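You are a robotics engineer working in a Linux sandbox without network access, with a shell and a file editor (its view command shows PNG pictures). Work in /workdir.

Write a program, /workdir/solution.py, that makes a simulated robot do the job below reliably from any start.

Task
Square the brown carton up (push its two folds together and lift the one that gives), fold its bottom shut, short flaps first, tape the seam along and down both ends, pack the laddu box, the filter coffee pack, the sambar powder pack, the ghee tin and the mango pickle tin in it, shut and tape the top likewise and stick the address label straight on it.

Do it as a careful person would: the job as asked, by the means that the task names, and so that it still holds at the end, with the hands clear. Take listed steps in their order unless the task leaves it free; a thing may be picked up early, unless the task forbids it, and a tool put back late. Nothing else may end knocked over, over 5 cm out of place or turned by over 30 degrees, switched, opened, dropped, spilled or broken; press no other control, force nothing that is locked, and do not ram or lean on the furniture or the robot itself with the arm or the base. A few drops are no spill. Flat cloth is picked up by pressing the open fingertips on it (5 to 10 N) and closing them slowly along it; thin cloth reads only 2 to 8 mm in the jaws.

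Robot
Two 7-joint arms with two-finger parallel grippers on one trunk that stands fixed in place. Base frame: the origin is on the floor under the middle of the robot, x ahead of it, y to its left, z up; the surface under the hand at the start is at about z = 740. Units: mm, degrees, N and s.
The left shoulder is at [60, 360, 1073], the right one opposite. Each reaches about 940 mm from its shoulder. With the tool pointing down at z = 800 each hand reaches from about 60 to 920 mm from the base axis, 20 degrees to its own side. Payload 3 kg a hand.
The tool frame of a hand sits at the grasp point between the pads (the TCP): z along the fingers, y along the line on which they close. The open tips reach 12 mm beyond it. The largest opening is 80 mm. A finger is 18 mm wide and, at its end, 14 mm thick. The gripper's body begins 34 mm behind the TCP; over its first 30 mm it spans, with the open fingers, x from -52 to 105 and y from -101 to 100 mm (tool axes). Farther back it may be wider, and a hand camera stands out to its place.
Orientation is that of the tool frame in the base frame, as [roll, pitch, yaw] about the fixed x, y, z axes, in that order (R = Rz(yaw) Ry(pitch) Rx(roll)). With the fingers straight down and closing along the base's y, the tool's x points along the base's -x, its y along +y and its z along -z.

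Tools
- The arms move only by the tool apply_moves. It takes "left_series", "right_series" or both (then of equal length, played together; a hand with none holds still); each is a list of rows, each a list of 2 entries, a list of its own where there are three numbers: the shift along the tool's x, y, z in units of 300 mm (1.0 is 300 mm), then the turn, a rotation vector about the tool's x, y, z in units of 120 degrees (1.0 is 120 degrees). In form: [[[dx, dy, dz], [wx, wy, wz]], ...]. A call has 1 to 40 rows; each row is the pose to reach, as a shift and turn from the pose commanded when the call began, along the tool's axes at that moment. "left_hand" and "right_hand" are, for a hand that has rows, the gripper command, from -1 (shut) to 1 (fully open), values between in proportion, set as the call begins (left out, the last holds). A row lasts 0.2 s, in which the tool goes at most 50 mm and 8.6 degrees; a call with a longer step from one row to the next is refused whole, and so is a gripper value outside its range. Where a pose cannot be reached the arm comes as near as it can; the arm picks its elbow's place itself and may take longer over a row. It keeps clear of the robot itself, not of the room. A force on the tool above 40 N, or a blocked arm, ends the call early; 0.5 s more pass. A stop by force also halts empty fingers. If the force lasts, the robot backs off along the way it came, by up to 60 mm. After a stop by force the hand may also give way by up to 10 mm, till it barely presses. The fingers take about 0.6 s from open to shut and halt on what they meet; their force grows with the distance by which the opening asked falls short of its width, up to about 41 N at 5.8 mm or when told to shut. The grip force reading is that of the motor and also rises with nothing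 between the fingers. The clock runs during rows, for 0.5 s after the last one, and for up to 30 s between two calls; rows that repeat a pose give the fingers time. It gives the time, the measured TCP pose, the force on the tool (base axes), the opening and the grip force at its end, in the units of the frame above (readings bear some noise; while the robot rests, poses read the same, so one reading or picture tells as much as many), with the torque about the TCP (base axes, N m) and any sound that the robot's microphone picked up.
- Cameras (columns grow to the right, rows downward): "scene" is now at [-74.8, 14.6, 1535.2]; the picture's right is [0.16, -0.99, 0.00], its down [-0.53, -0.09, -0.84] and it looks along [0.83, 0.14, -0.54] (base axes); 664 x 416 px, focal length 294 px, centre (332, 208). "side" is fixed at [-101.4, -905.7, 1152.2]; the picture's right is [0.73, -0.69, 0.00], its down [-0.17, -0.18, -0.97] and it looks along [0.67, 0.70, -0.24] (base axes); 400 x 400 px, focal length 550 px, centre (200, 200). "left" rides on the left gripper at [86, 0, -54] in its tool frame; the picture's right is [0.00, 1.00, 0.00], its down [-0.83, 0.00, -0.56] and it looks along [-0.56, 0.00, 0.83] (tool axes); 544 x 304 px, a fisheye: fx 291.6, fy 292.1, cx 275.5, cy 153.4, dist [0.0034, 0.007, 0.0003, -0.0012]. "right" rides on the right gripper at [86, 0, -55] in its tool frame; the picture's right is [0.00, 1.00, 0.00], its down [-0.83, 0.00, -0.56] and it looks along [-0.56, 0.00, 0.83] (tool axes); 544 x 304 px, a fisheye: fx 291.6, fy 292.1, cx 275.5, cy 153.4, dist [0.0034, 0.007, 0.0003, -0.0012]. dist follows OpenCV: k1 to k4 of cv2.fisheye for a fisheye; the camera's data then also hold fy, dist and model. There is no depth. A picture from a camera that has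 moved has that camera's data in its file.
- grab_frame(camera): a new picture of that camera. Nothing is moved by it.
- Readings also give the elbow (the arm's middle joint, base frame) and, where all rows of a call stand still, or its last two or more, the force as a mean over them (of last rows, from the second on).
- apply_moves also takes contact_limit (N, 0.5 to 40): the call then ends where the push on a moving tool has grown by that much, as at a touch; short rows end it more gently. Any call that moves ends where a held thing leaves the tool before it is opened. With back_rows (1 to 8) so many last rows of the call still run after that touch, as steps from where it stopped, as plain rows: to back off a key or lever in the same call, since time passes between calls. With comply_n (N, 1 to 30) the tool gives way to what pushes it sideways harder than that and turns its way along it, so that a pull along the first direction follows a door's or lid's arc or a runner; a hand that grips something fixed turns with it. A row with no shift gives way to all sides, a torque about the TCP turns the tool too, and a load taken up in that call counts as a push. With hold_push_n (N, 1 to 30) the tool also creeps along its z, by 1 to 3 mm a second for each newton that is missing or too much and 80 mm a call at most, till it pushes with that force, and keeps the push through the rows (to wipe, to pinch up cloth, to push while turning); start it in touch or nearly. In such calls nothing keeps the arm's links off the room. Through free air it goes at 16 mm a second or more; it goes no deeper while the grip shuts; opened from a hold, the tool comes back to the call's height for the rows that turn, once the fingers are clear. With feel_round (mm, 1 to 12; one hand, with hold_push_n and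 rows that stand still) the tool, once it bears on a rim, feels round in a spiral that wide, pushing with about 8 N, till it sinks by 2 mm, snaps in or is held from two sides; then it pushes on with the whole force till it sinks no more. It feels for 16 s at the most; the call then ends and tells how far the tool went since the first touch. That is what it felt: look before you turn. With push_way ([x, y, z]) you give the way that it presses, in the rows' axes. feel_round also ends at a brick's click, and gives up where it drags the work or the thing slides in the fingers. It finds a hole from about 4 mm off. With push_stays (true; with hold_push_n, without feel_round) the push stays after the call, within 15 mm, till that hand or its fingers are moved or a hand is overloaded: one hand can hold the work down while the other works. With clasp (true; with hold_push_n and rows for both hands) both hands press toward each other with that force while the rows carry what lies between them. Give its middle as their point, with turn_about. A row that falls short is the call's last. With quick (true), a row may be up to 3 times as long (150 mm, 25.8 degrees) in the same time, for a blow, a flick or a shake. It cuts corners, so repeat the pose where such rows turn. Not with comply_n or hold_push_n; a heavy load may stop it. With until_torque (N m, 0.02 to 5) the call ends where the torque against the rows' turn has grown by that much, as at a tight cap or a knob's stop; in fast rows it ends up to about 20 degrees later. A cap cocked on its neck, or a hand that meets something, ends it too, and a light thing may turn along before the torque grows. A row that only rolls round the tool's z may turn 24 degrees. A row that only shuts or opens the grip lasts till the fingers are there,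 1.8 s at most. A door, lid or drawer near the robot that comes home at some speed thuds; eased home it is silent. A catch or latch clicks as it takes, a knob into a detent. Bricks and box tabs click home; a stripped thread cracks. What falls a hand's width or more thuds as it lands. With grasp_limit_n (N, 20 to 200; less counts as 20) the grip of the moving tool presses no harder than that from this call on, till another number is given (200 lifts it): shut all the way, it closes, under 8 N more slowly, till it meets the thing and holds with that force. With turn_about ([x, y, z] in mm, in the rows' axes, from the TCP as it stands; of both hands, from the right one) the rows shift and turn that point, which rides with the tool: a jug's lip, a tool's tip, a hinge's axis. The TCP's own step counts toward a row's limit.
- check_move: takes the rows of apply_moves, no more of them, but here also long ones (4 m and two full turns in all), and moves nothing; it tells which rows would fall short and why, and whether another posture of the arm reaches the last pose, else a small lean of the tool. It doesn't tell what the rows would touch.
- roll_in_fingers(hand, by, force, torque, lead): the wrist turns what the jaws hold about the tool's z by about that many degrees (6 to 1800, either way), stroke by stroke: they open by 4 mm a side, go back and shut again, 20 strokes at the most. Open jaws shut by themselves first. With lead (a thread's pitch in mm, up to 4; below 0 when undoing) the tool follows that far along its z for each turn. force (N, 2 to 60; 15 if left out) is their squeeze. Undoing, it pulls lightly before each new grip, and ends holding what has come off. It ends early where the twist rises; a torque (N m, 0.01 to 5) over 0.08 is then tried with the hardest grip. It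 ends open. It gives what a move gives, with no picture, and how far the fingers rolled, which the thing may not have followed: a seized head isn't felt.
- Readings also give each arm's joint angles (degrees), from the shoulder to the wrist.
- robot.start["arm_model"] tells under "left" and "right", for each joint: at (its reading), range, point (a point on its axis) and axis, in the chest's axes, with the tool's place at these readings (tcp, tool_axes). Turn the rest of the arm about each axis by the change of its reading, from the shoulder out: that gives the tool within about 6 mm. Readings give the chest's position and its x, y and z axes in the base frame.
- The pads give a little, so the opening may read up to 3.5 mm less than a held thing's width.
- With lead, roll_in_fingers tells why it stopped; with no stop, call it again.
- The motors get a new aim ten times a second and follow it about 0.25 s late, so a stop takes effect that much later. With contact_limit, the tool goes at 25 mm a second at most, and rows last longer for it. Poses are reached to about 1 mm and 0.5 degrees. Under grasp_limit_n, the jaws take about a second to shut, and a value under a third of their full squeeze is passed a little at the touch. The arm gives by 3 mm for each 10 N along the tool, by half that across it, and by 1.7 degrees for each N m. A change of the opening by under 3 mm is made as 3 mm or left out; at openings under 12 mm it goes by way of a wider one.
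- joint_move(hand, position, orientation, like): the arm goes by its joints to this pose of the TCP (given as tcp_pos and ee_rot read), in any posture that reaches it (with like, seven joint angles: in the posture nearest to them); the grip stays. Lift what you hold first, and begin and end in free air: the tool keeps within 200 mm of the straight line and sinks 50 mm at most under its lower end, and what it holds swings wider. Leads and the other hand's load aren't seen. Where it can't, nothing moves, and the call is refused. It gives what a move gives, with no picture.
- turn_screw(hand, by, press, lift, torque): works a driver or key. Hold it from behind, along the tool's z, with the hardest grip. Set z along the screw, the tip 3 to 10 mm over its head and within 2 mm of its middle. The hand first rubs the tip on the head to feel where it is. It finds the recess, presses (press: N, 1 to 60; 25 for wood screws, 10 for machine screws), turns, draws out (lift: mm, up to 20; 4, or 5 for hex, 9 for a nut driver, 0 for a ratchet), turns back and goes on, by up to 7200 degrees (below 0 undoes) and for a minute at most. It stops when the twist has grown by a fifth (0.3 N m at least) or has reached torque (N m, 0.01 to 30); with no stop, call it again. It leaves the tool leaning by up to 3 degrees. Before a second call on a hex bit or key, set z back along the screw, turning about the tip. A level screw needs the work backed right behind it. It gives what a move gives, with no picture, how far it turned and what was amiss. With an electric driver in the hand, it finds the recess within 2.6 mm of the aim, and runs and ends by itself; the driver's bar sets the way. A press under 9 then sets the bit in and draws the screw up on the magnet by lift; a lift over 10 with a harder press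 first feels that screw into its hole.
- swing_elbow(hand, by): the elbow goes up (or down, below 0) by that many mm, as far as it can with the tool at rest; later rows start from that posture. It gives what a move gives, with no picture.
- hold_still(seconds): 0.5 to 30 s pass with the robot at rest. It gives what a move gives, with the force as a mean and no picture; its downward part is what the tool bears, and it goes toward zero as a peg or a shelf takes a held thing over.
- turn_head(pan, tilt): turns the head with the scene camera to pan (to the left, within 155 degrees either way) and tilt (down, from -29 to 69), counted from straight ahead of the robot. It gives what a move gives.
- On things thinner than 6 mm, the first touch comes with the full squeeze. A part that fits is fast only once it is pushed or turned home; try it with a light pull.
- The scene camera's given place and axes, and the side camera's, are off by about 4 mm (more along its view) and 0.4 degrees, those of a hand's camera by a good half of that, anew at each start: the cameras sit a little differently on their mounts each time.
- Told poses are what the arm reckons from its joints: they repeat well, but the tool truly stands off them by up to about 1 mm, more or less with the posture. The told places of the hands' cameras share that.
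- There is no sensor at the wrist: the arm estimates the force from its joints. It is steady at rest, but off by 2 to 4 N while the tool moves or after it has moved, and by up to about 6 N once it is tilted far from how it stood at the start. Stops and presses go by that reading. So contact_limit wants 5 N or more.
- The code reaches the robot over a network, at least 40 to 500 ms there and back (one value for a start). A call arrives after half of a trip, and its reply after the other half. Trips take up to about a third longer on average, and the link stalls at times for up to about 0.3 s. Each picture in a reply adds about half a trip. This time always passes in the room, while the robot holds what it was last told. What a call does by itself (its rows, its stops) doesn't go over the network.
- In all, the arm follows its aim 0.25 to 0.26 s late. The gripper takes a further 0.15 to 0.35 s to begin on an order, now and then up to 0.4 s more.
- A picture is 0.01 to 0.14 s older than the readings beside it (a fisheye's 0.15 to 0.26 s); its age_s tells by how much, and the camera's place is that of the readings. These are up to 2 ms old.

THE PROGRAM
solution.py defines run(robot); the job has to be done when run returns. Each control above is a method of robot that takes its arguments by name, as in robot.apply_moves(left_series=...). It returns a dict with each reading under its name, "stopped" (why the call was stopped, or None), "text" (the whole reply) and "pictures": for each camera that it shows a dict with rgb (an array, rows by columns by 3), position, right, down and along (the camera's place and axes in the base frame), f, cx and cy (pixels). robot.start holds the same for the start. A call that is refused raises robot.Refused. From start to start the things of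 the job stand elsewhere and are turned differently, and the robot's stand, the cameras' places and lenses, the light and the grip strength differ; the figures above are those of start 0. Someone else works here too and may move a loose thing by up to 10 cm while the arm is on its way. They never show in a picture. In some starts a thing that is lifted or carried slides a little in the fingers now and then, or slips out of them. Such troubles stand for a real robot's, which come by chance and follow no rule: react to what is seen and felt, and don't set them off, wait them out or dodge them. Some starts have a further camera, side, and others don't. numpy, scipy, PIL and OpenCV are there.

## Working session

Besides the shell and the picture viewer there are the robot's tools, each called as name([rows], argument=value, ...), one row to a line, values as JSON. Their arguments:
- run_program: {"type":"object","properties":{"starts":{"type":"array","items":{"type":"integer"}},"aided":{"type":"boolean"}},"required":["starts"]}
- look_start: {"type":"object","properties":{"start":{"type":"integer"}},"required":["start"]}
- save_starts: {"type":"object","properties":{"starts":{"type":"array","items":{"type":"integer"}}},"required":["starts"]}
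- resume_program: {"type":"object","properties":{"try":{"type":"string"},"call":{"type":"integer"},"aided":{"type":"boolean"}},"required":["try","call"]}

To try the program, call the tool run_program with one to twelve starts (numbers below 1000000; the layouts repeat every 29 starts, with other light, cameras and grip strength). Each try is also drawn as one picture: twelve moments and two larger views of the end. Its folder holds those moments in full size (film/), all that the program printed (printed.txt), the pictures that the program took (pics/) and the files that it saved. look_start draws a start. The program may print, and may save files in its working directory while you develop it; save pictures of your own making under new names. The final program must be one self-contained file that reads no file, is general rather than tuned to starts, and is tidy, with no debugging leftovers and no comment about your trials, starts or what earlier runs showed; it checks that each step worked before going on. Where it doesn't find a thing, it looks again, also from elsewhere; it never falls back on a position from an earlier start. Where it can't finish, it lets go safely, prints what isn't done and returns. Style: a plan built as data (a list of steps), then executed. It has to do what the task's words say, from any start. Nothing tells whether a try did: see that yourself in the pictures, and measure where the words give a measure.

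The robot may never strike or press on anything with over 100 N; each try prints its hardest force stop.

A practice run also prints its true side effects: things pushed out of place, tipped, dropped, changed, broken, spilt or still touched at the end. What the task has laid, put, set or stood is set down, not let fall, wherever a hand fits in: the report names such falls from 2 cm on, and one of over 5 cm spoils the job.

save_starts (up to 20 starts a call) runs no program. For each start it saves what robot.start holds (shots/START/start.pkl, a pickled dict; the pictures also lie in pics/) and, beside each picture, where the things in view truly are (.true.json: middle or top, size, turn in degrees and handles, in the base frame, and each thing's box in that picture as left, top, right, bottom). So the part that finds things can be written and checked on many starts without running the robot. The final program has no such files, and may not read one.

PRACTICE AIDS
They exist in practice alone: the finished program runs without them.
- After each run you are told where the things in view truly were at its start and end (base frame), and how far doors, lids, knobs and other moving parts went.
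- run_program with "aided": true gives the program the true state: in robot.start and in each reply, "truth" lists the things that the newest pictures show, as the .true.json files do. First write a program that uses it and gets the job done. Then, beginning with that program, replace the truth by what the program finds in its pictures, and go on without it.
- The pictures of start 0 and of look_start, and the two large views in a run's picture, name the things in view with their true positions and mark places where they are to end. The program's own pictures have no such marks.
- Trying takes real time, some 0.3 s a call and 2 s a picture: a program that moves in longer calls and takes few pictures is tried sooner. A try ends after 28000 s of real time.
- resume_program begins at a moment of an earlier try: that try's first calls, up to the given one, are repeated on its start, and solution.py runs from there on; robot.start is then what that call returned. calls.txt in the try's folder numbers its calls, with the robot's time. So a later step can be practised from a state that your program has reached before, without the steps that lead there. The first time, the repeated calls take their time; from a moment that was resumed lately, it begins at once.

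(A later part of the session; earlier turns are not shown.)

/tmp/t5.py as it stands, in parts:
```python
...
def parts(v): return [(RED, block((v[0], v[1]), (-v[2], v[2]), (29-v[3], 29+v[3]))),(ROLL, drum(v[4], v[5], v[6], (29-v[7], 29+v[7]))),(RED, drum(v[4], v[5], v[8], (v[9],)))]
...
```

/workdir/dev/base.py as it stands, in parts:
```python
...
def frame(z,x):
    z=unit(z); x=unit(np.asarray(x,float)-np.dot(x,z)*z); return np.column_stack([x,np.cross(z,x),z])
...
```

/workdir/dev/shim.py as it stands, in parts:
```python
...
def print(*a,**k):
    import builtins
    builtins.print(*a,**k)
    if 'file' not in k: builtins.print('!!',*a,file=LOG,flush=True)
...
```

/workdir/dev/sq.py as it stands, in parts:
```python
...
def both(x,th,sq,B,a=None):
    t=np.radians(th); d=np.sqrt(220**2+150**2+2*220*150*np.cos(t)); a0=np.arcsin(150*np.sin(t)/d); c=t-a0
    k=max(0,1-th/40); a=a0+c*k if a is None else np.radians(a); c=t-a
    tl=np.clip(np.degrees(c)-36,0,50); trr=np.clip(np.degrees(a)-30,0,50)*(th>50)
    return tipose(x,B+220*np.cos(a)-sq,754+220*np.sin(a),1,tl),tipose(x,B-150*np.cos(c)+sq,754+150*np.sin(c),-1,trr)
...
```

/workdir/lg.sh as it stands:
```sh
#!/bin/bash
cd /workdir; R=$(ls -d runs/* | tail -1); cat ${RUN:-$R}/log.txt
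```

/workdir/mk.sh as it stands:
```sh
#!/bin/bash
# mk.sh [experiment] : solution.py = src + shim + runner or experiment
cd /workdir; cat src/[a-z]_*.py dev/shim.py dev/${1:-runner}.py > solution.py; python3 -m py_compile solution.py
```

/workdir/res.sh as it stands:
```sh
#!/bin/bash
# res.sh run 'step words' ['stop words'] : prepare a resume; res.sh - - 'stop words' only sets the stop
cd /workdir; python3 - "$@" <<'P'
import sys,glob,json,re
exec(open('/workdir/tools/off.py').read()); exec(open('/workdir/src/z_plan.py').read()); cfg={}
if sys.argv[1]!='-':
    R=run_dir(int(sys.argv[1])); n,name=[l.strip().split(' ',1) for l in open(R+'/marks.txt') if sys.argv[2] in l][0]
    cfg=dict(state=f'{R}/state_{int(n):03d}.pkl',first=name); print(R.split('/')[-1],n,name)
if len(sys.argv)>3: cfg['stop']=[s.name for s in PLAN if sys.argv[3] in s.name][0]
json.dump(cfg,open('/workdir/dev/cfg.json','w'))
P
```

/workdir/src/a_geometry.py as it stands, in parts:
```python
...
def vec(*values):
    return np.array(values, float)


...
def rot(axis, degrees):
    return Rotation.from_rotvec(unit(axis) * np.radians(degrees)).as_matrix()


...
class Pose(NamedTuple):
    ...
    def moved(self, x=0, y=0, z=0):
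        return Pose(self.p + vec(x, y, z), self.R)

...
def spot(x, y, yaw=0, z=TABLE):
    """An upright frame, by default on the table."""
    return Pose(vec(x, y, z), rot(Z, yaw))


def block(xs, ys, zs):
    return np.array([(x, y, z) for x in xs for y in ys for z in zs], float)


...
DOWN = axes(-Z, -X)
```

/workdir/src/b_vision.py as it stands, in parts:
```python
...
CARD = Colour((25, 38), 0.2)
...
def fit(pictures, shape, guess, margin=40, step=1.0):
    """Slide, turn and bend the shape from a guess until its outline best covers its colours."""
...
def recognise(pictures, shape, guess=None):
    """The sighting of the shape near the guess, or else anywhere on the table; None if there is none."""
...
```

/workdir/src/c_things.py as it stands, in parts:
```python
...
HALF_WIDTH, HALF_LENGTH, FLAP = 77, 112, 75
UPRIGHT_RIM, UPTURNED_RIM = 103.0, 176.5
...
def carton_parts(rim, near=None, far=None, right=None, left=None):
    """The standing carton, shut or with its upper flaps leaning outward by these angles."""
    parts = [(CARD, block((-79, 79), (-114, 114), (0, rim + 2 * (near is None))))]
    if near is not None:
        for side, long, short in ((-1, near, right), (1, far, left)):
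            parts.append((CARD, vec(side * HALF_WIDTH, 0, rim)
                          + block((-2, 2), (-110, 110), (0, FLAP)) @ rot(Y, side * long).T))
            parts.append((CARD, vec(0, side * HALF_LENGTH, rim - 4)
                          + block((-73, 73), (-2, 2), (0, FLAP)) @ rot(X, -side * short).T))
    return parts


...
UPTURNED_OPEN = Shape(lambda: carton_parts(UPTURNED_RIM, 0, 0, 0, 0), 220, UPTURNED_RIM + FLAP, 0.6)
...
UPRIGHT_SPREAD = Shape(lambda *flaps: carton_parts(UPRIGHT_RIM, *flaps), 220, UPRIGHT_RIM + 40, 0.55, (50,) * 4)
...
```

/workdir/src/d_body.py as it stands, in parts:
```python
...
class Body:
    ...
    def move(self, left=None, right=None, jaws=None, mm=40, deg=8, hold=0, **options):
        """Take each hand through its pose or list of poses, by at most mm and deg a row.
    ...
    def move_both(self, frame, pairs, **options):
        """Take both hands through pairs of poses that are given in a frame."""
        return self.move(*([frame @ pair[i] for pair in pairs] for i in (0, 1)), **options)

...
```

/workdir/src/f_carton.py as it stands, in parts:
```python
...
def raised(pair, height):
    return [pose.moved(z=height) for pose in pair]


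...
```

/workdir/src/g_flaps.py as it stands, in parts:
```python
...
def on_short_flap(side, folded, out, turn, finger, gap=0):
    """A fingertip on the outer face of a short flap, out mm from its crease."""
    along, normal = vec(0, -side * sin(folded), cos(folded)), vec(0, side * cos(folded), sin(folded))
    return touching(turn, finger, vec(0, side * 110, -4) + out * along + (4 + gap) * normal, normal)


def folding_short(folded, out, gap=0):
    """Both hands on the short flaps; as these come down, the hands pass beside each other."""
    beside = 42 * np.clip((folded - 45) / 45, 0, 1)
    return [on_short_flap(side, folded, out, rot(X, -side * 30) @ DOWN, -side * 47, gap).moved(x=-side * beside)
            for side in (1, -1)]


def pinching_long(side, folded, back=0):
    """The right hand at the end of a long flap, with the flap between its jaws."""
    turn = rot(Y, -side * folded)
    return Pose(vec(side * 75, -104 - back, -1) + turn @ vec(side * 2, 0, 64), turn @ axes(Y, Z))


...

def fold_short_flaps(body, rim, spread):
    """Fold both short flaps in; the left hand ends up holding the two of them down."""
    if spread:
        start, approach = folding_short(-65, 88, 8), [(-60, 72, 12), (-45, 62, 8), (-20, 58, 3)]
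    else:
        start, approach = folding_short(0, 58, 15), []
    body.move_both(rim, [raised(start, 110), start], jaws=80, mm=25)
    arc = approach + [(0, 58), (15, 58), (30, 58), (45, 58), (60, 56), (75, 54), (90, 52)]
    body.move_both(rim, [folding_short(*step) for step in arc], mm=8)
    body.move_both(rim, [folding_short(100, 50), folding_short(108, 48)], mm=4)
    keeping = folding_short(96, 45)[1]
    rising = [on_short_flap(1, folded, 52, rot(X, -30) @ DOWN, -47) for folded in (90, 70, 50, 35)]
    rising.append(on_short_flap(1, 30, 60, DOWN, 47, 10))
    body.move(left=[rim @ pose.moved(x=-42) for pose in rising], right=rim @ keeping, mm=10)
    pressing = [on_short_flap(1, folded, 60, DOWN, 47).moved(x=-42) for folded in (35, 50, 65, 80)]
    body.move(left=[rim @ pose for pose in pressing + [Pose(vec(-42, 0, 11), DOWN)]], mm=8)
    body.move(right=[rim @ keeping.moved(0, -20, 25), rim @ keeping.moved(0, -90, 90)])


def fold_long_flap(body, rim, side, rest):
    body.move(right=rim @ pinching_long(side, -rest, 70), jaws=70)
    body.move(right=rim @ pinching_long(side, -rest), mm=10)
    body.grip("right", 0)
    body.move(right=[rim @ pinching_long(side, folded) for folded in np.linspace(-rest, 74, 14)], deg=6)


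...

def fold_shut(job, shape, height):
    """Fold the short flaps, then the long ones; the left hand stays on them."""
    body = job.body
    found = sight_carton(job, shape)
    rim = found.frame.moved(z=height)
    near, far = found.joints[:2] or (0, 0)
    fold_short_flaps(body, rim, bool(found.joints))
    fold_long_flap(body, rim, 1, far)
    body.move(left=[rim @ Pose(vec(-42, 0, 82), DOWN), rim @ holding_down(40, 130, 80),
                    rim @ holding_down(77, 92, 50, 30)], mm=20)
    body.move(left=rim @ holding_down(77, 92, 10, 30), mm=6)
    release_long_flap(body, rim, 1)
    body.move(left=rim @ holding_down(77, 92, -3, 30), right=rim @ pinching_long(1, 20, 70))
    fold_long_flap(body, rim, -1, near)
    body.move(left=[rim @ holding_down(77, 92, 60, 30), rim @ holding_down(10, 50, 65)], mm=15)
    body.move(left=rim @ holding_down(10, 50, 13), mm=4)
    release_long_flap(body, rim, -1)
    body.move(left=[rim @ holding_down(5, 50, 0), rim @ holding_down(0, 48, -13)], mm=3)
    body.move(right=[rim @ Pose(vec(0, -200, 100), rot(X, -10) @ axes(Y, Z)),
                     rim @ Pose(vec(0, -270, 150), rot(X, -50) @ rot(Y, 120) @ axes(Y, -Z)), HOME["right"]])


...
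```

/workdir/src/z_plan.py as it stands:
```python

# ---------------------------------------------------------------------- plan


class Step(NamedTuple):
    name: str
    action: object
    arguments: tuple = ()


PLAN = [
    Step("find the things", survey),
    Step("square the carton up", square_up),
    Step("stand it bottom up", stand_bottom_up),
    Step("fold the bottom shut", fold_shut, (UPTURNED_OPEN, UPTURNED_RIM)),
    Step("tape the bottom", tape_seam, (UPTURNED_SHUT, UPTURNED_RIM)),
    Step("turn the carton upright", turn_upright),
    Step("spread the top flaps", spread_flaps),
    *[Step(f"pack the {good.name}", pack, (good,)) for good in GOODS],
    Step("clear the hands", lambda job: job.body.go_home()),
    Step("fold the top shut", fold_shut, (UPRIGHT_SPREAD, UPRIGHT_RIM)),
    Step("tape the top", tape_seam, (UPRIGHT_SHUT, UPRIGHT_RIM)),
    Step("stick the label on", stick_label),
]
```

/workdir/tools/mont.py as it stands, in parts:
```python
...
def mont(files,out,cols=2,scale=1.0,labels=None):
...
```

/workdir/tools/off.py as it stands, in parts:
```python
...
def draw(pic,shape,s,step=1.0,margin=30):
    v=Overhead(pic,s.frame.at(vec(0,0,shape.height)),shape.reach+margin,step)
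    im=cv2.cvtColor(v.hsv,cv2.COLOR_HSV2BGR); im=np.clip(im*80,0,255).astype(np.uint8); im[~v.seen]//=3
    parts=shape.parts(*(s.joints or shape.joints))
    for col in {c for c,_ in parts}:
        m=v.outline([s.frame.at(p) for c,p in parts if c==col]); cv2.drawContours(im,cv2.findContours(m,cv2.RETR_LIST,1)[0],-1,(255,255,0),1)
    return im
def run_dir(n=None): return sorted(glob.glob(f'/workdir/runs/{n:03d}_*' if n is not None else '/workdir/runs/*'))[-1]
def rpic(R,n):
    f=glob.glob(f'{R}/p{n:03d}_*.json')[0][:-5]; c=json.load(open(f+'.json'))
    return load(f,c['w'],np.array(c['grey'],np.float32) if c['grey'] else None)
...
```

resume_program(try="049_start19", call=32, aided=true)

```text
start 19: the program ran to its end; ended at 95 s after 21 calls; force stops 1, the hardest at 41 N; side effects: parcel left bottom is still touched; parcel right bottom is still touched; picture: runs/051_start19/film.png
truly, at the start (base frame, mm): brown carton middle [715.0, -65.0, 742.0], turned -90.0 degrees; laddu box middle [630.0, 240.0, 757.0], turned 2.0 degrees; brown carton inside top [670.0, -65.0, 818.0], turned -90.0 degrees; filter coffee pack middle [630.0, 130.0, 758.0], turned 2.0 degrees; sambar powder pack middle [775.0, 240.0, 755.0], turned 2.0 degrees; ghee tin middle [755.0, 135.0, 760.0], turned -90.0 degrees; mango pickle tin middle [850.0, 135.0, 760.0], turned -90.0 degrees; address label middle [920.0, -310.0, 815.0], turned -90.0 degrees; brown carton back bottom flap middle [626.0, -215.0, 751.0], turned to 0.0 degrees (shut 90.0, open 0.0); brown carton right bottom flap middle [630.0, -250.0, 744.0], turned to -0.0 degrees (shut 90.0, open 0.0); brown carton back wall middle [715.0, -215.0, 751.0], turned to 178.0 degrees (shut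 90.0, open 0.0); brown carton right wall middle [715.0, -251.0, 744.0], turned to 2.0 degrees (shut 90.0, open 0.0); brown carton back top flap middle [804.0, -215.0, 751.0], turned to 0.0 degrees (shut 90.0, open 0.0); brown carton front bottom flap middle [626.0, -65.0, 742.0], turned to 0.0 degrees (shut 90.0, open 0.0); brown carton left bottom flap middle [630.0, -30.0, 748.0], turned to 0.0 degrees (shut 90.0, open 0.0); red tape gun middle [744.0, -496.0, 769.0], turned 10.0 degrees
truly, at the end (base frame, mm): brown carton middle [589.0, -186.0, 866.0], turned -80.0 degrees; laddu box middle [630.0, 240.0, 757.0], turned 2.0 degrees; brown carton inside top [664.0, -172.0, 911.0], turned -80.0 degrees; filter coffee pack middle [630.0, 130.0, 758.0], turned 2.0 degrees; sambar powder pack middle [775.0, 240.0, 755.0], turned 2.0 degrees; ghee tin middle [755.0, 135.0, 760.0], turned -90.0 degrees; mango pickle tin middle [850.0, 135.0, 760.0], turned -90.0 degrees; address label middle [920.0, -310.0, 815.0], turned -90.0 degrees; brown carton left bottom flap middle [646.0, -109.0, 932.0], turned to 61.3 degrees (shut 90.0, open 0.0); brown carton right bottom flap middle [685.0, -262.0, 931.0], turned to 62.0 degrees (shut 90.0, open 0.0); brown carton right wall middle [685.0, -295.0, 866.0], turned to 79.6 degrees (shut 90.0, open 0.0); brown carton left wall middle [646.0, -75.0, 866.0], turned to 79.6 degrees (shut 90.0, open 0.0); brown carton front bottom flap middle [579.0, -188.0, 954.0], turned to -15.5 degrees (shut 90.0, open 0.0); brown carton back bottom flap middle [753.0, -183.0, 954.0], turned to -16.0 degrees (shut 90.0, open 0.0); brown carton right top flap middle [685.0, -295.0, 782.0], turned to 0.0 degrees (shut 90.0, open 0.0); brown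 carton back wall middle [742.0, -185.0, 866.0], turned to 100.4 degrees (shut 90.0, open 0.0)
truly, parts that move: brown carton back bottom flap turns from 90 (shut) to 0 (open) degrees: 0 at the start, -32.3 to 0 on the way, -16 at the end; brown carton right bottom flap turns from 90 (shut) to 0 (open) degrees: -0 at the start, -0 to 64.7 on the way, 62 at the end; brown carton back wall turns from 90 (shut) to 0 (open) degrees: 178 at the start, 89.5 to 178 on the way, 100.4 at the end; brown carton right wall turns from 90 (shut) to 0 (open) degrees: 2 at the start, 2 to 90.5 on the way, 79.6 at the end; brown carton back top flap turns from 90 (shut) to 0 (open) degrees: 0 at the start, 0 to 0 on the way, 0 at the end; brown carton front bottom flap turns from 90 (shut) to 0 (open) degrees: 0 at the start, -31.4 to 0 on the way, -15.5 at the end; brown carton left bottom flap turns from 90 (shut) to 0 (open) degrees: 0 at the start, 0 to 64 on the way, 61.3 at the end; brown carton left wall turns from 90 (shut) to 0 (open) degrees: 82.6 at the start, 72.6 to 90.5 on the way, 79.6 at the end
```

```bash
cd /workdir; ./lg.sh | cut -c1-200
```

```text
=== stand it bottom up @32 t=54 real=0
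#33 L[601,-65,1119] R[601,-349,1120] | C[656,-204,742]-9 lw=83 
   see TUBE [654,-205] -8.3 [-20] m0.87 s1.00 err[-1.6 -1.4] 0.7
#36 L[652,-72,855] w30.0 R[610,-356,855] F[-4,4,-3] w30.0 | C[656,-204,742]-9 lw=83 
#37 L[651,-89,856] e[3,8,1]/1 F[-1,13,2] R[614,-338,856] e[0,-6,1]/0 F[-5,-7,3] | C[656,-214,742]-9 lw=88 
#38 L[727,-77,929] e[3,6,-1]/1 F[1,8,-1] R[665,-320,930] e[-1,-6,0]/0 F[-6,-6,-3] | C[718,-204,815]-14t1  
#39 L[727,-77,930] e[4,6,0]/0 F[2,9,-2] R[665,-321,929] e[-1,-6,-1]/0 F[-5,-8,-1] | C[585,-171,906]-14  
#40 L[727,-77,897] e[3,6,0]/0 F[1,9,1] R[665,-321,897] e[-1,-7,-1]/0 F[-6,-6,-2] | C[585,-171,874]-14  
#41 L[727,-77,891] e[3,7,4]/0 F[3,8,5] R[666,-320,890] e[-1,-6,3]/0 F[-8,-8,7] | C[586,-171,866]-14  
#42 L[729,-62,888] R[661,-335,888] F[-3,3,-3] | C[585,-171,866]-14  
#43 L[748,14,1099] R[642,-411,1100] | C[585,-171,866]-14  
#44 Jl [19,4,4,101,0,74,23] 
#45 Jr [2,-4,0,111,0,73,2] 
=== fold the bottom shut @45 t=83 real=35
#46 L[622,-60,1182] R[622,-318,1181] | C[585,-171,866]-14  
   see UPTURNED_OPEN [659,-190] -14.6  m0.62 s1.00 err[-0.9 -0.6] -0.6
#49 L[704,-14,951] w80.0 R[613,-366,951] w80.0 | C[585,-171,866]-14  
#50 L[652,-80,926] e[9,2,19]/3 F[14,0,24] q[18,40,17,89,28,45,-2] R[673,-296,923] e[-1,3,16]/3 F[-15,3,30] q[0,21,1,116,47,45,-21] | C[588,-172,865]7 bbf=-32 fbf=-31 lbf=64 lw=73 rbf=65 
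#51 L[655,-79,928] e[11,1,36]/4 F[3,3,4] q[18,39,17,90,29,44,-3] R[675,-298,924] e[1,3,33]/4 F[-4,-3,6] q[-1,21,1,116,48,45,-23] | C[589,-186,866]10 bbf=-16 fbf=-16 lbf=61 lw=80 rbf=62 stopped in row 
FAIL Trouble('the arm stopped: stopped in row 3 (right hand): the force on the tool passed its limit at 41 N (the readings are from after the stop); the commanded pose is now the measured one')
```

```bash
cd /workdir; python3 - <<'E'
s=open('src/g_flaps.py').read()
a=s.index('def folding_short'); b=s.index('def pinching_long')
s=s[:a]+'''def folding_short(folded, out, gap=0, beside=0):
    """Both hands on the short flaps, the left one nearer and the right one farther by beside."""
    return [on_short_flap(side, folded, out, rot(X, -side * 30) @ DOWN, -side * 47, gap).moved(x=-side * beside)
            for side in (1, -1)]


'''+s[b:]
a=s.index('def fold_short_flaps'); b=s.index('def fold_long_flap')
s=s[:a]+'''ON_BOTH_SHORT_FLAPS = Pose(vec(-42, 0, 11), DOWN)


def fold_upright_short_flaps(body, rim):
    """Overbend both short flaps, so that they stay low enough for the left hand to press both."""
    start = folding_short(0, 58, 15)
    body.move_both(rim, [raised(start, 110), start], jaws=80, mm=25)
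    body.move_both(rim, [folding_short(folded, 58 - folded / 15) for folded in range(0, 91, 15)], mm=8)
    body.move_both(rim, [folding_short(folded, 52) for folded in (100, 110, 122)], mm=4)
    body.move_both(rim, [folding_short(folded, 52) for folded in (105, 90, 70, 50)], mm=10)
    left, right = raised(folding_short(40, 55), 60)
    body.move_both(rim, [(left, right), (left.moved(z=20), right.moved(0, -120, 20))])
    body.move(left=[rim @ ON_BOTH_SHORT_FLAPS.moved(z=110), rim @ ON_BOTH_SHORT_FLAPS.moved(z=50)], mm=25)
    body.move(left=rim @ ON_BOTH_SHORT_FLAPS, mm=5)


def fold_spread_short_flaps(body, rim):
    """Fold both short flaps; the right hand keeps its flap down until the left hand presses both."""
    start = folding_short(-65, 88, 8)
    body.move_both(rim, [raised(start, 110), start], jaws=80, mm=25)
    arc = ((-60, 72, 12), (-45, 62, 8), (-20, 58, 3), (0, 58), (15, 58), (30, 58), (45, 58),
           (60, 56, 0, 14), (75, 54, 0, 28), (90, 52, 0, 42))
    body.move_both(rim, [folding_short(*step) for step in arc], mm=8)
    body.move_both(rim, [folding_short(100, 50, 0, 42), folding_short(108, 48, 0, 42)], mm=4)
    keeping = folding_short(96, 45, 0, 42)[1]
    rising = [folding_short(folded, 52, 0, 42)[0] for folded in (90, 70, 50, 35)]
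    rising.append(on_short_flap(1, 30, 60, DOWN, 47, 10).moved(x=-42))
    body.move(left=[rim @ pose for pose in rising], right=rim @ keeping, mm=10)
    pressing = [on_short_flap(1, folded, 60, DOWN, 47).moved(x=-42) for folded in (35, 50, 65, 80)]
    body.move(left=[rim @ pose for pose in pressing + [ON_BOTH_SHORT_FLAPS]], mm=8)
    body.move(right=[rim @ keeping.moved(0, -20, 25), rim @ keeping.moved(0, -90, 90)])


'''+s[b:]
s=s.replace("def fold_shut(job, shape, height):","def fold_shut(job, shape, height, fold_short_flaps):").replace("fold_short_flaps(body, rim, bool(found.joints))","fold_short_flaps(body, rim)")
s=s.replace("rim @ Pose(vec(-42, 0, 82), DOWN)","rim @ ON_BOTH_SHORT_FLAPS.moved(z=70)")
open('src/g_flaps.py','w').write(s)
s=open('src/z_plan.py').read()
s=s.replace("fold_shut, (UPTURNED_OPEN, UPTURNED_RIM)","fold_shut, (UPTURNED_OPEN, UPTURNED_RIM, fold_upright_short_flaps)").replace("fold_shut, (UPRIGHT_SPREAD, UPRIGHT_RIM)","fold_shut, (UPRIGHT_SPREAD, UPRIGHT_RIM, fold_spread_short_flaps)")
open('src/z_plan.py','w').write(s)
s=open('src/c_things.py').read()
s=s.replace('''    parts = [(CARD, block((-79, 79), (-114, 114), (0, rim + 2 * (near is None))))]
    if near is not None:
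        for side, long, short in ((-1, near, right), (1, far, left)):
            parts.append((CARD, vec(side * HALF_WIDTH, 0, rim)
                          + block((-2, 2), (-110, 110), (0, FLAP)) @ rot(Y, side * long).T))
            parts.append((CARD, vec(0, side * HALF_LENGTH, rim - 4)
                          + block((-73, 73), (-2, 2), (0, FLAP)) @ rot(X, -side * short).T))
    return parts
''','''    if near is None:
        return [(CARD, block((-79, 79), (-114, 114), (0, rim + 2)))]
    solids = [block((-79, 79), (-114, 114), (0, rim))] * (rim == UPRIGHT_RIM)
    for side, long, short in ((-1, near, right), (1, far, left)):
        solids += [vec(side * HALF_WIDTH, 0, 0) + block((-2, 2), (-112, 112), (0, rim)),
                   vec(0, side * HALF_LENGTH, 0) + block((-77, 77), (-2, 2), (0, rim - 4)),
                   vec(side * HALF_WIDTH, 0, rim) + block((-2, 2), (-110, 110), (0, FLAP)) @ rot(Y, side * long).T,
                   vec(0, side * HALF_LENGTH, rim - 4) + block((-73, 73), (-2, 2), (0, FLAP)) @ rot(X, -side * short).T]
    return [(CARD, solid) for solid in solids]
''')
open('src/c_things.py','w').write(s)
E
cat > /tmp/t8.py <<'E'
exec(open('/workdir/tools/off.py').read())
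R=run_dir(51); ims=[]
for ns,shape,g in (((47,48),UPTURNED_OPEN,spot(662,-195,-9.5)),):
    t=time.time(); P=[rpic(R,n) for n in ns]; f=recognise(P,shape,g); print(f.frame.p,f.frame.yaw,f.joints,f.match,time.time()-t)
    for p in P: ims.append(draw(p,shape,f,1.0)); h=fit([p],shape,g); print(h.frame.p,h.frame.yaw,h.joints,h.match)
mont(ims,'/workdir/v/a.png',4,1)
E
python3 /tmp/t8.py; ./mk.sh; ./res.sh 51 'fold the bottom' 'spread'
```

```text
[ 659.9 -190.7  740. ] -15.30316674056902 () 0.65411985 0.18541598320007324
[ 664.1 -193.1  740. ] -13.467463740088643 () 0.7615317
[ 657.2 -189.7  740. ] -14.615251207243025 () 0.6518485
051_start19 45 fold the bottom shut
```

View /workdir/v/a.png

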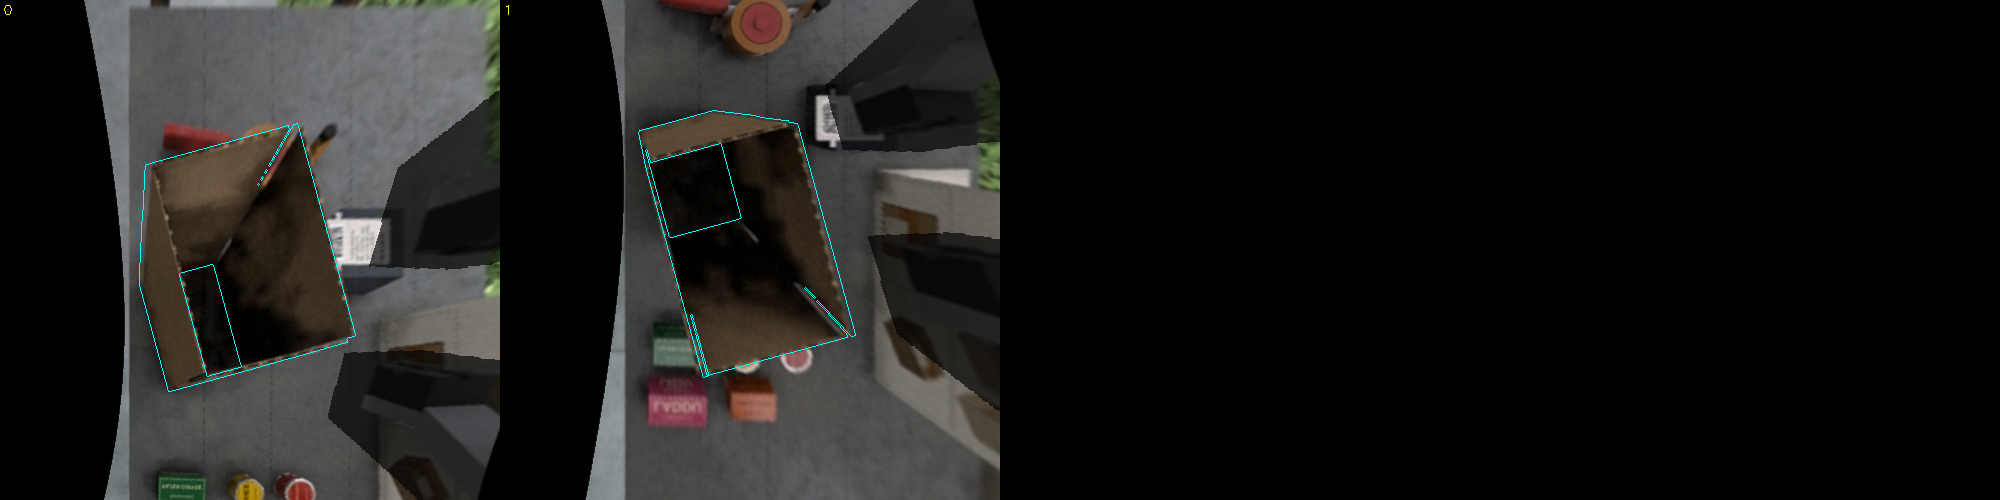

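resume_program(try="051_start19", call=45, aided=true)

```text
start 19: the program ran to its end; ended at 220 s after 51 calls; force stops 0; side effects: parcel gun is still touched; picture: runs/052_start19/film.png
truly, at the start (base frame, mm): brown carton middle [715.0, -65.0, 742.0], turned -90.0 degrees; laddu box middle [630.0, 240.0, 757.0], turned 2.0 degrees; brown carton inside top [670.0, -65.0, 818.0], turned -90.0 degrees; filter coffee pack middle [630.0, 130.0, 758.0], turned 2.0 degrees; sambar powder pack middle [775.0, 240.0, 755.0], turned 2.0 degrees; ghee tin middle [755.0, 135.0, 760.0], turned -90.0 degrees; mango pickle tin middle [850.0, 135.0, 760.0], turned -90.0 degrees; address label middle [920.0, -310.0, 815.0], turned -90.0 degrees; brown carton back bottom flap middle [626.0, -215.0, 751.0], turned to 0.0 degrees (shut 90.0, open 0.0); brown carton right bottom flap middle [630.0, -250.0, 744.0], turned to -0.0 degrees (shut 90.0, open 0.0); brown carton back wall middle [715.0, -215.0, 751.0], turned to 178.0 degrees (shut 90.0, open 0.0); brown carton right wall middle [715.0, -251.0, 744.0], turned to 2.0 degrees (shut 90.0, open 0.0); brown carton back top flap middle [804.0, -215.0, 751.0], turned to 0.0 degrees (shut 90.0, open 0.0); brown carton front bottom flap middle [626.0, -65.0, 742.0], turned to 0.0 degrees (shut 90.0, open 0.0); brown carton left bottom flap middle [630.0, -30.0, 748.0], turned to 0.0 degrees (shut 90.0, open 0.0); red tape gun middle [744.0, -496.0, 769.0], turned 10.0 degrees
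truly, at the end (base frame, mm): brown carton middle [586.0, -168.0, 866.0], turned -104.0 degrees; laddu box middle [630.0, 240.0, 757.0], turned 2.0 degrees; brown carton inside top [660.0, -187.0, 911.0], turned -104.0 degrees; filter coffee pack middle [630.0, 130.0, 758.0], turned 2.0 degrees; sambar powder pack middle [775.0, 240.0, 755.0], turned 2.0 degrees; ghee tin middle [755.0, 135.0, 760.0], turned -90.0 degrees; mango pickle tin middle [850.0, 135.0, 760.0], turned -90.0 degrees; address label middle [920.0, -310.0, 815.0], turned -90.0 degrees; red tape gun middle [710.0, 40.0, 1012.0], turned -104.0 degrees; brown carton front bottom flap middle [623.0, -178.0, 917.0], turned to 90.3 degrees (shut 90.0, open 0.0); brown carton left wall middle [688.0, -80.0, 866.0], turned to 88.6 degrees (shut 90.0, open 0.0); brown carton back bottom flap middle [697.0, -200.0, 917.0], turned to 90.3 degrees (shut 90.0, open 0.0); brown carton left bottom flap middle [677.0, -117.0, 913.0], turned to 90.0 degrees (shut 90.0, open 0.0); brown carton right bottom flap middle [643.0, -260.0, 913.0], turned to 90.0 degrees (shut 90.0, open 0.0); brown carton left top flap middle [688.0, -80.0, 782.0], turned to -0.0 degrees (shut 90.0, open 0.0); brown carton back wall middle [734.0, -209.0, 866.0], turned to 91.4 degrees (shut 90.0, open 0.0)
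truly, parts that move: brown carton back bottom flap turns from 90 (shut) to 0 (open) degrees: 0 at the start, 0 to 90.3 on the way, 90.3 at the end; brown carton right bottom flap turns from 90 (shut) to 0 (open) degrees: -0 at the start, -0 to 117.3 on the way, 90 at the end; brown carton back wall turns from 90 (shut) to 0 (open) degrees: 178 at the start, 89.5 to 178 on the way, 91.4 at the end; brown carton right wall turns from 90 (shut) to 0 (open) degrees: 2 at the start, 2 to 90.5 on the way, 88.6 at the end; brown carton back top flap turns from 90 (shut) to 0 (open) degrees: 0 at the start, 0 to 0 on the way, 0 at the end; brown carton front bottom flap turns from 90 (shut) to 0 (open) degrees: 0 at the start, 0 to 90.3 on the way, 90.3 at the end; brown carton left bottom flap turns from 90 (shut) to 0 (open) degrees: 0 at the start, 0 to 114 on the way, 90 at the end; brown carton left wall turns from 90 (shut) to 0 (open) degrees: 82.6 at the start, 82.6 to 90.5 on the way, 88.6 at the end
```

```bash
cd /workdir; ./lg.sh | cut -c1-200
```

```text
=== fold the bottom shut @45 t=83 real=33
#46 L[622,-60,1182] R[622,-318,1181] | C[585,-171,866]-14  
   see UPTURNED_OPEN [660,-190] -15.0  m0.66 s1.00 err[ 0.1 -0.6] -1.0
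#49 L[706,-15,952] w80.0 R[613,-366,952] w80.0 | C[585,-171,866]-14  
#50 L[686,-92,909] F[0,2,5] R[634,-289,909] F[-3,0,3] | C[587,-169,866]-14 lbf=86 rbf=86 
#51 L[686,-93,882] e[0,-1,4]/0 F[-2,0,8] R[634,-288,880] e[0,0,3]/0 F[-2,2,6] | C[587,-169,866]-14 lbf=114 rbf=117 
#52 L[691,-74,936] R[629,-307,936] | C[586,-169,866]-14 lbf=59 lw=88 rbf=60 
#53 L[693,-66,1024] R[596,-430,1024] | C[586,-169,866]-14 lbf=59 lw=88 rbf=60 
#54 L[618,-179,978] | C[586,-169,866]-14 lbf=59 lw=88 rbf=60 
#55 L[619,-180,929] F[0,4,5] | C[588,-165,866]-14 lw=88 
#56 R[689,-378,979] F[-4,3,-1] w69.9 | C[588,-165,866]-14 lw=88 
#57 R[707,-310,980] F[-5,4,-2] | C[588,-165,866]-14 lw=88 
#58 R[707,-311,980] F[-4,3,-2] w2.9 | C[587,-165,866]-14 lw=88 
#59 R[647,-295,936] | C[585,-164,866]-15 bbf=73 lw=88 
#60 L[758,-117,986] | C[584,-164,866]-15 bbf=73 lbf=88 lw=88 
#61 L[759,-117,946] F[-1,-3,3] | C[584,-164,866]-15 bbf=74 lbf=88 lw=88 
#62 R[647,-294,936] F[-3,4,0] w9.2 | C[584,-164,866]-15 bbf=73 lbf=88 lw=88 
#63 R[634,-342,938] F[-3,3,-2] | C[584,-164,866]-15 bbf=73 lbf=88 lw=88 
#64 L[759,-116,934] e[0,1,3]/0 F[0,0,6] R[668,-372,976] F[-3,2,-2] | C[585,-164,866]-15 bbf=87 lw=88 
#65 R[540,-338,979] F[-5,1,-4] w70.3 | C[585,-164,866]-15 bbf=88 lw=88 
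#66 R[558,-271,980] F[-6,4,-2] | C[585,-164,866]-15 bbf=88 lw=88 
#67 R[558,-271,980] F[-4,4,-2] w2.5 | C[586,-164,866]-15 bbf=88 lw=88 
#68 R[619,-287,936] F[-4,4,0] | C[588,-165,867]-14 bbf=88 fbf=73 lw=88 
#69 L[683,-142,1001] | C[589,-165,867]-14 bbf=51 fbf=73 lw=88 
#70 L[683,-142,950] | C[589,-165,867]-14 bbf=59 fbf=73 lw=88 
#71 R[619,-287,936] F[-6,2,2] w9.1 | C[589,-165,866]-14 bbf=59 fbf=71 lw=88 
#72 R[606,-335,937] F[-3,5,-2] | C[588,-168,866]-14 bbf=59 fbf=69 rbf=88 
#73 L[676,-140,934] e[3,1,12]/1 F[2,3,20] q[15,52,29,70,8,51,-77] | C[583,-166,866]-14  
#74 (lF[2,2,19]) R[600,-340,1149] | C[582,-166,866]-14  
=== tape the bottom @74 t=157 real=120
#75 (lF[2,2,18]) R[622,-319,1106] | C[582,-166,866]-14  
   see UPTURNED_SHUT [652,-193] -14.0  m0.90 s1.00 err[-2.6 -8.9] -0.0
#77 (lF[4,2,18]) R[679,-513,972] | C[582,-166,866]-14  
   see TAPE_GUN [710,-520] 10.1  m0.86 s0.95 
#79 (lF[3,3,19]) R[711,-520,805] w49.7 | C[582,-166,866]-14  
#80 (lF[3,2,18]) R[710,-519,770] | C[582,-166,866]-14  
#81 (lF[3,2,19]) R[711,-519,769] w22.0 | C[582,-166,866]-14  
#82 (lF[3,2,18]) R[710,-520,969] F[-2,-1,-4] | C[582,-166,866]-14  
#83 (lF[4,2,18]) R[680,-420,1080] | C[582,-166,866]-14  
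#84 (lF[1,3,19]) R[606,-374,1132] F[-2,0,-6] | C[582,-166,866]-14  
#85 (lF[1,2,18]) R[614,-346,1045] F[-2,0,-6] | C[582,-166,866]-14  
#86 (lF[1,2,18]) R[620,-323,1046] F[-3,-2,-6] | C[582,-166,866]-14  
#87 (lF[1,2,18]) R[619,-325,1096] F[-1,0,-4] | C[582,-166,866]-14  
#88 (lF[1,2,18]) R[633,-269,1111] e[0,-1,4]/0 | C[582,-166,866]-14   heard: rrip
#89 L[665,-141,956] | C[583,-167,866]-14  
#90 L[600,480,1151] | C[584,-167,866]-14  
#91 R[689,-47,1080] e[1,-1,4]/2 F[-2,-1,4] | C[586,-167,866]-14   heard: rrrrrrip
#92 R[702,7,1077] e[0,-1,3]/2 | C[586,-167,866]-14   heard: rip
#93 R[720,79,1013] F[-2,0,-5] | C[586,-168,866]-14   heard: rip
#94 L[627,-166,1126] e[1,5,176]/0 w0.0 q[33,49,25,40,-20,89,-7] | C[586,-168,866]-14   left hand out of reach, approached as far as the arm can: row 23 (row 23: the arm would meet the other arm; short
FAIL Trouble('the left hand fell short of its pose')
```

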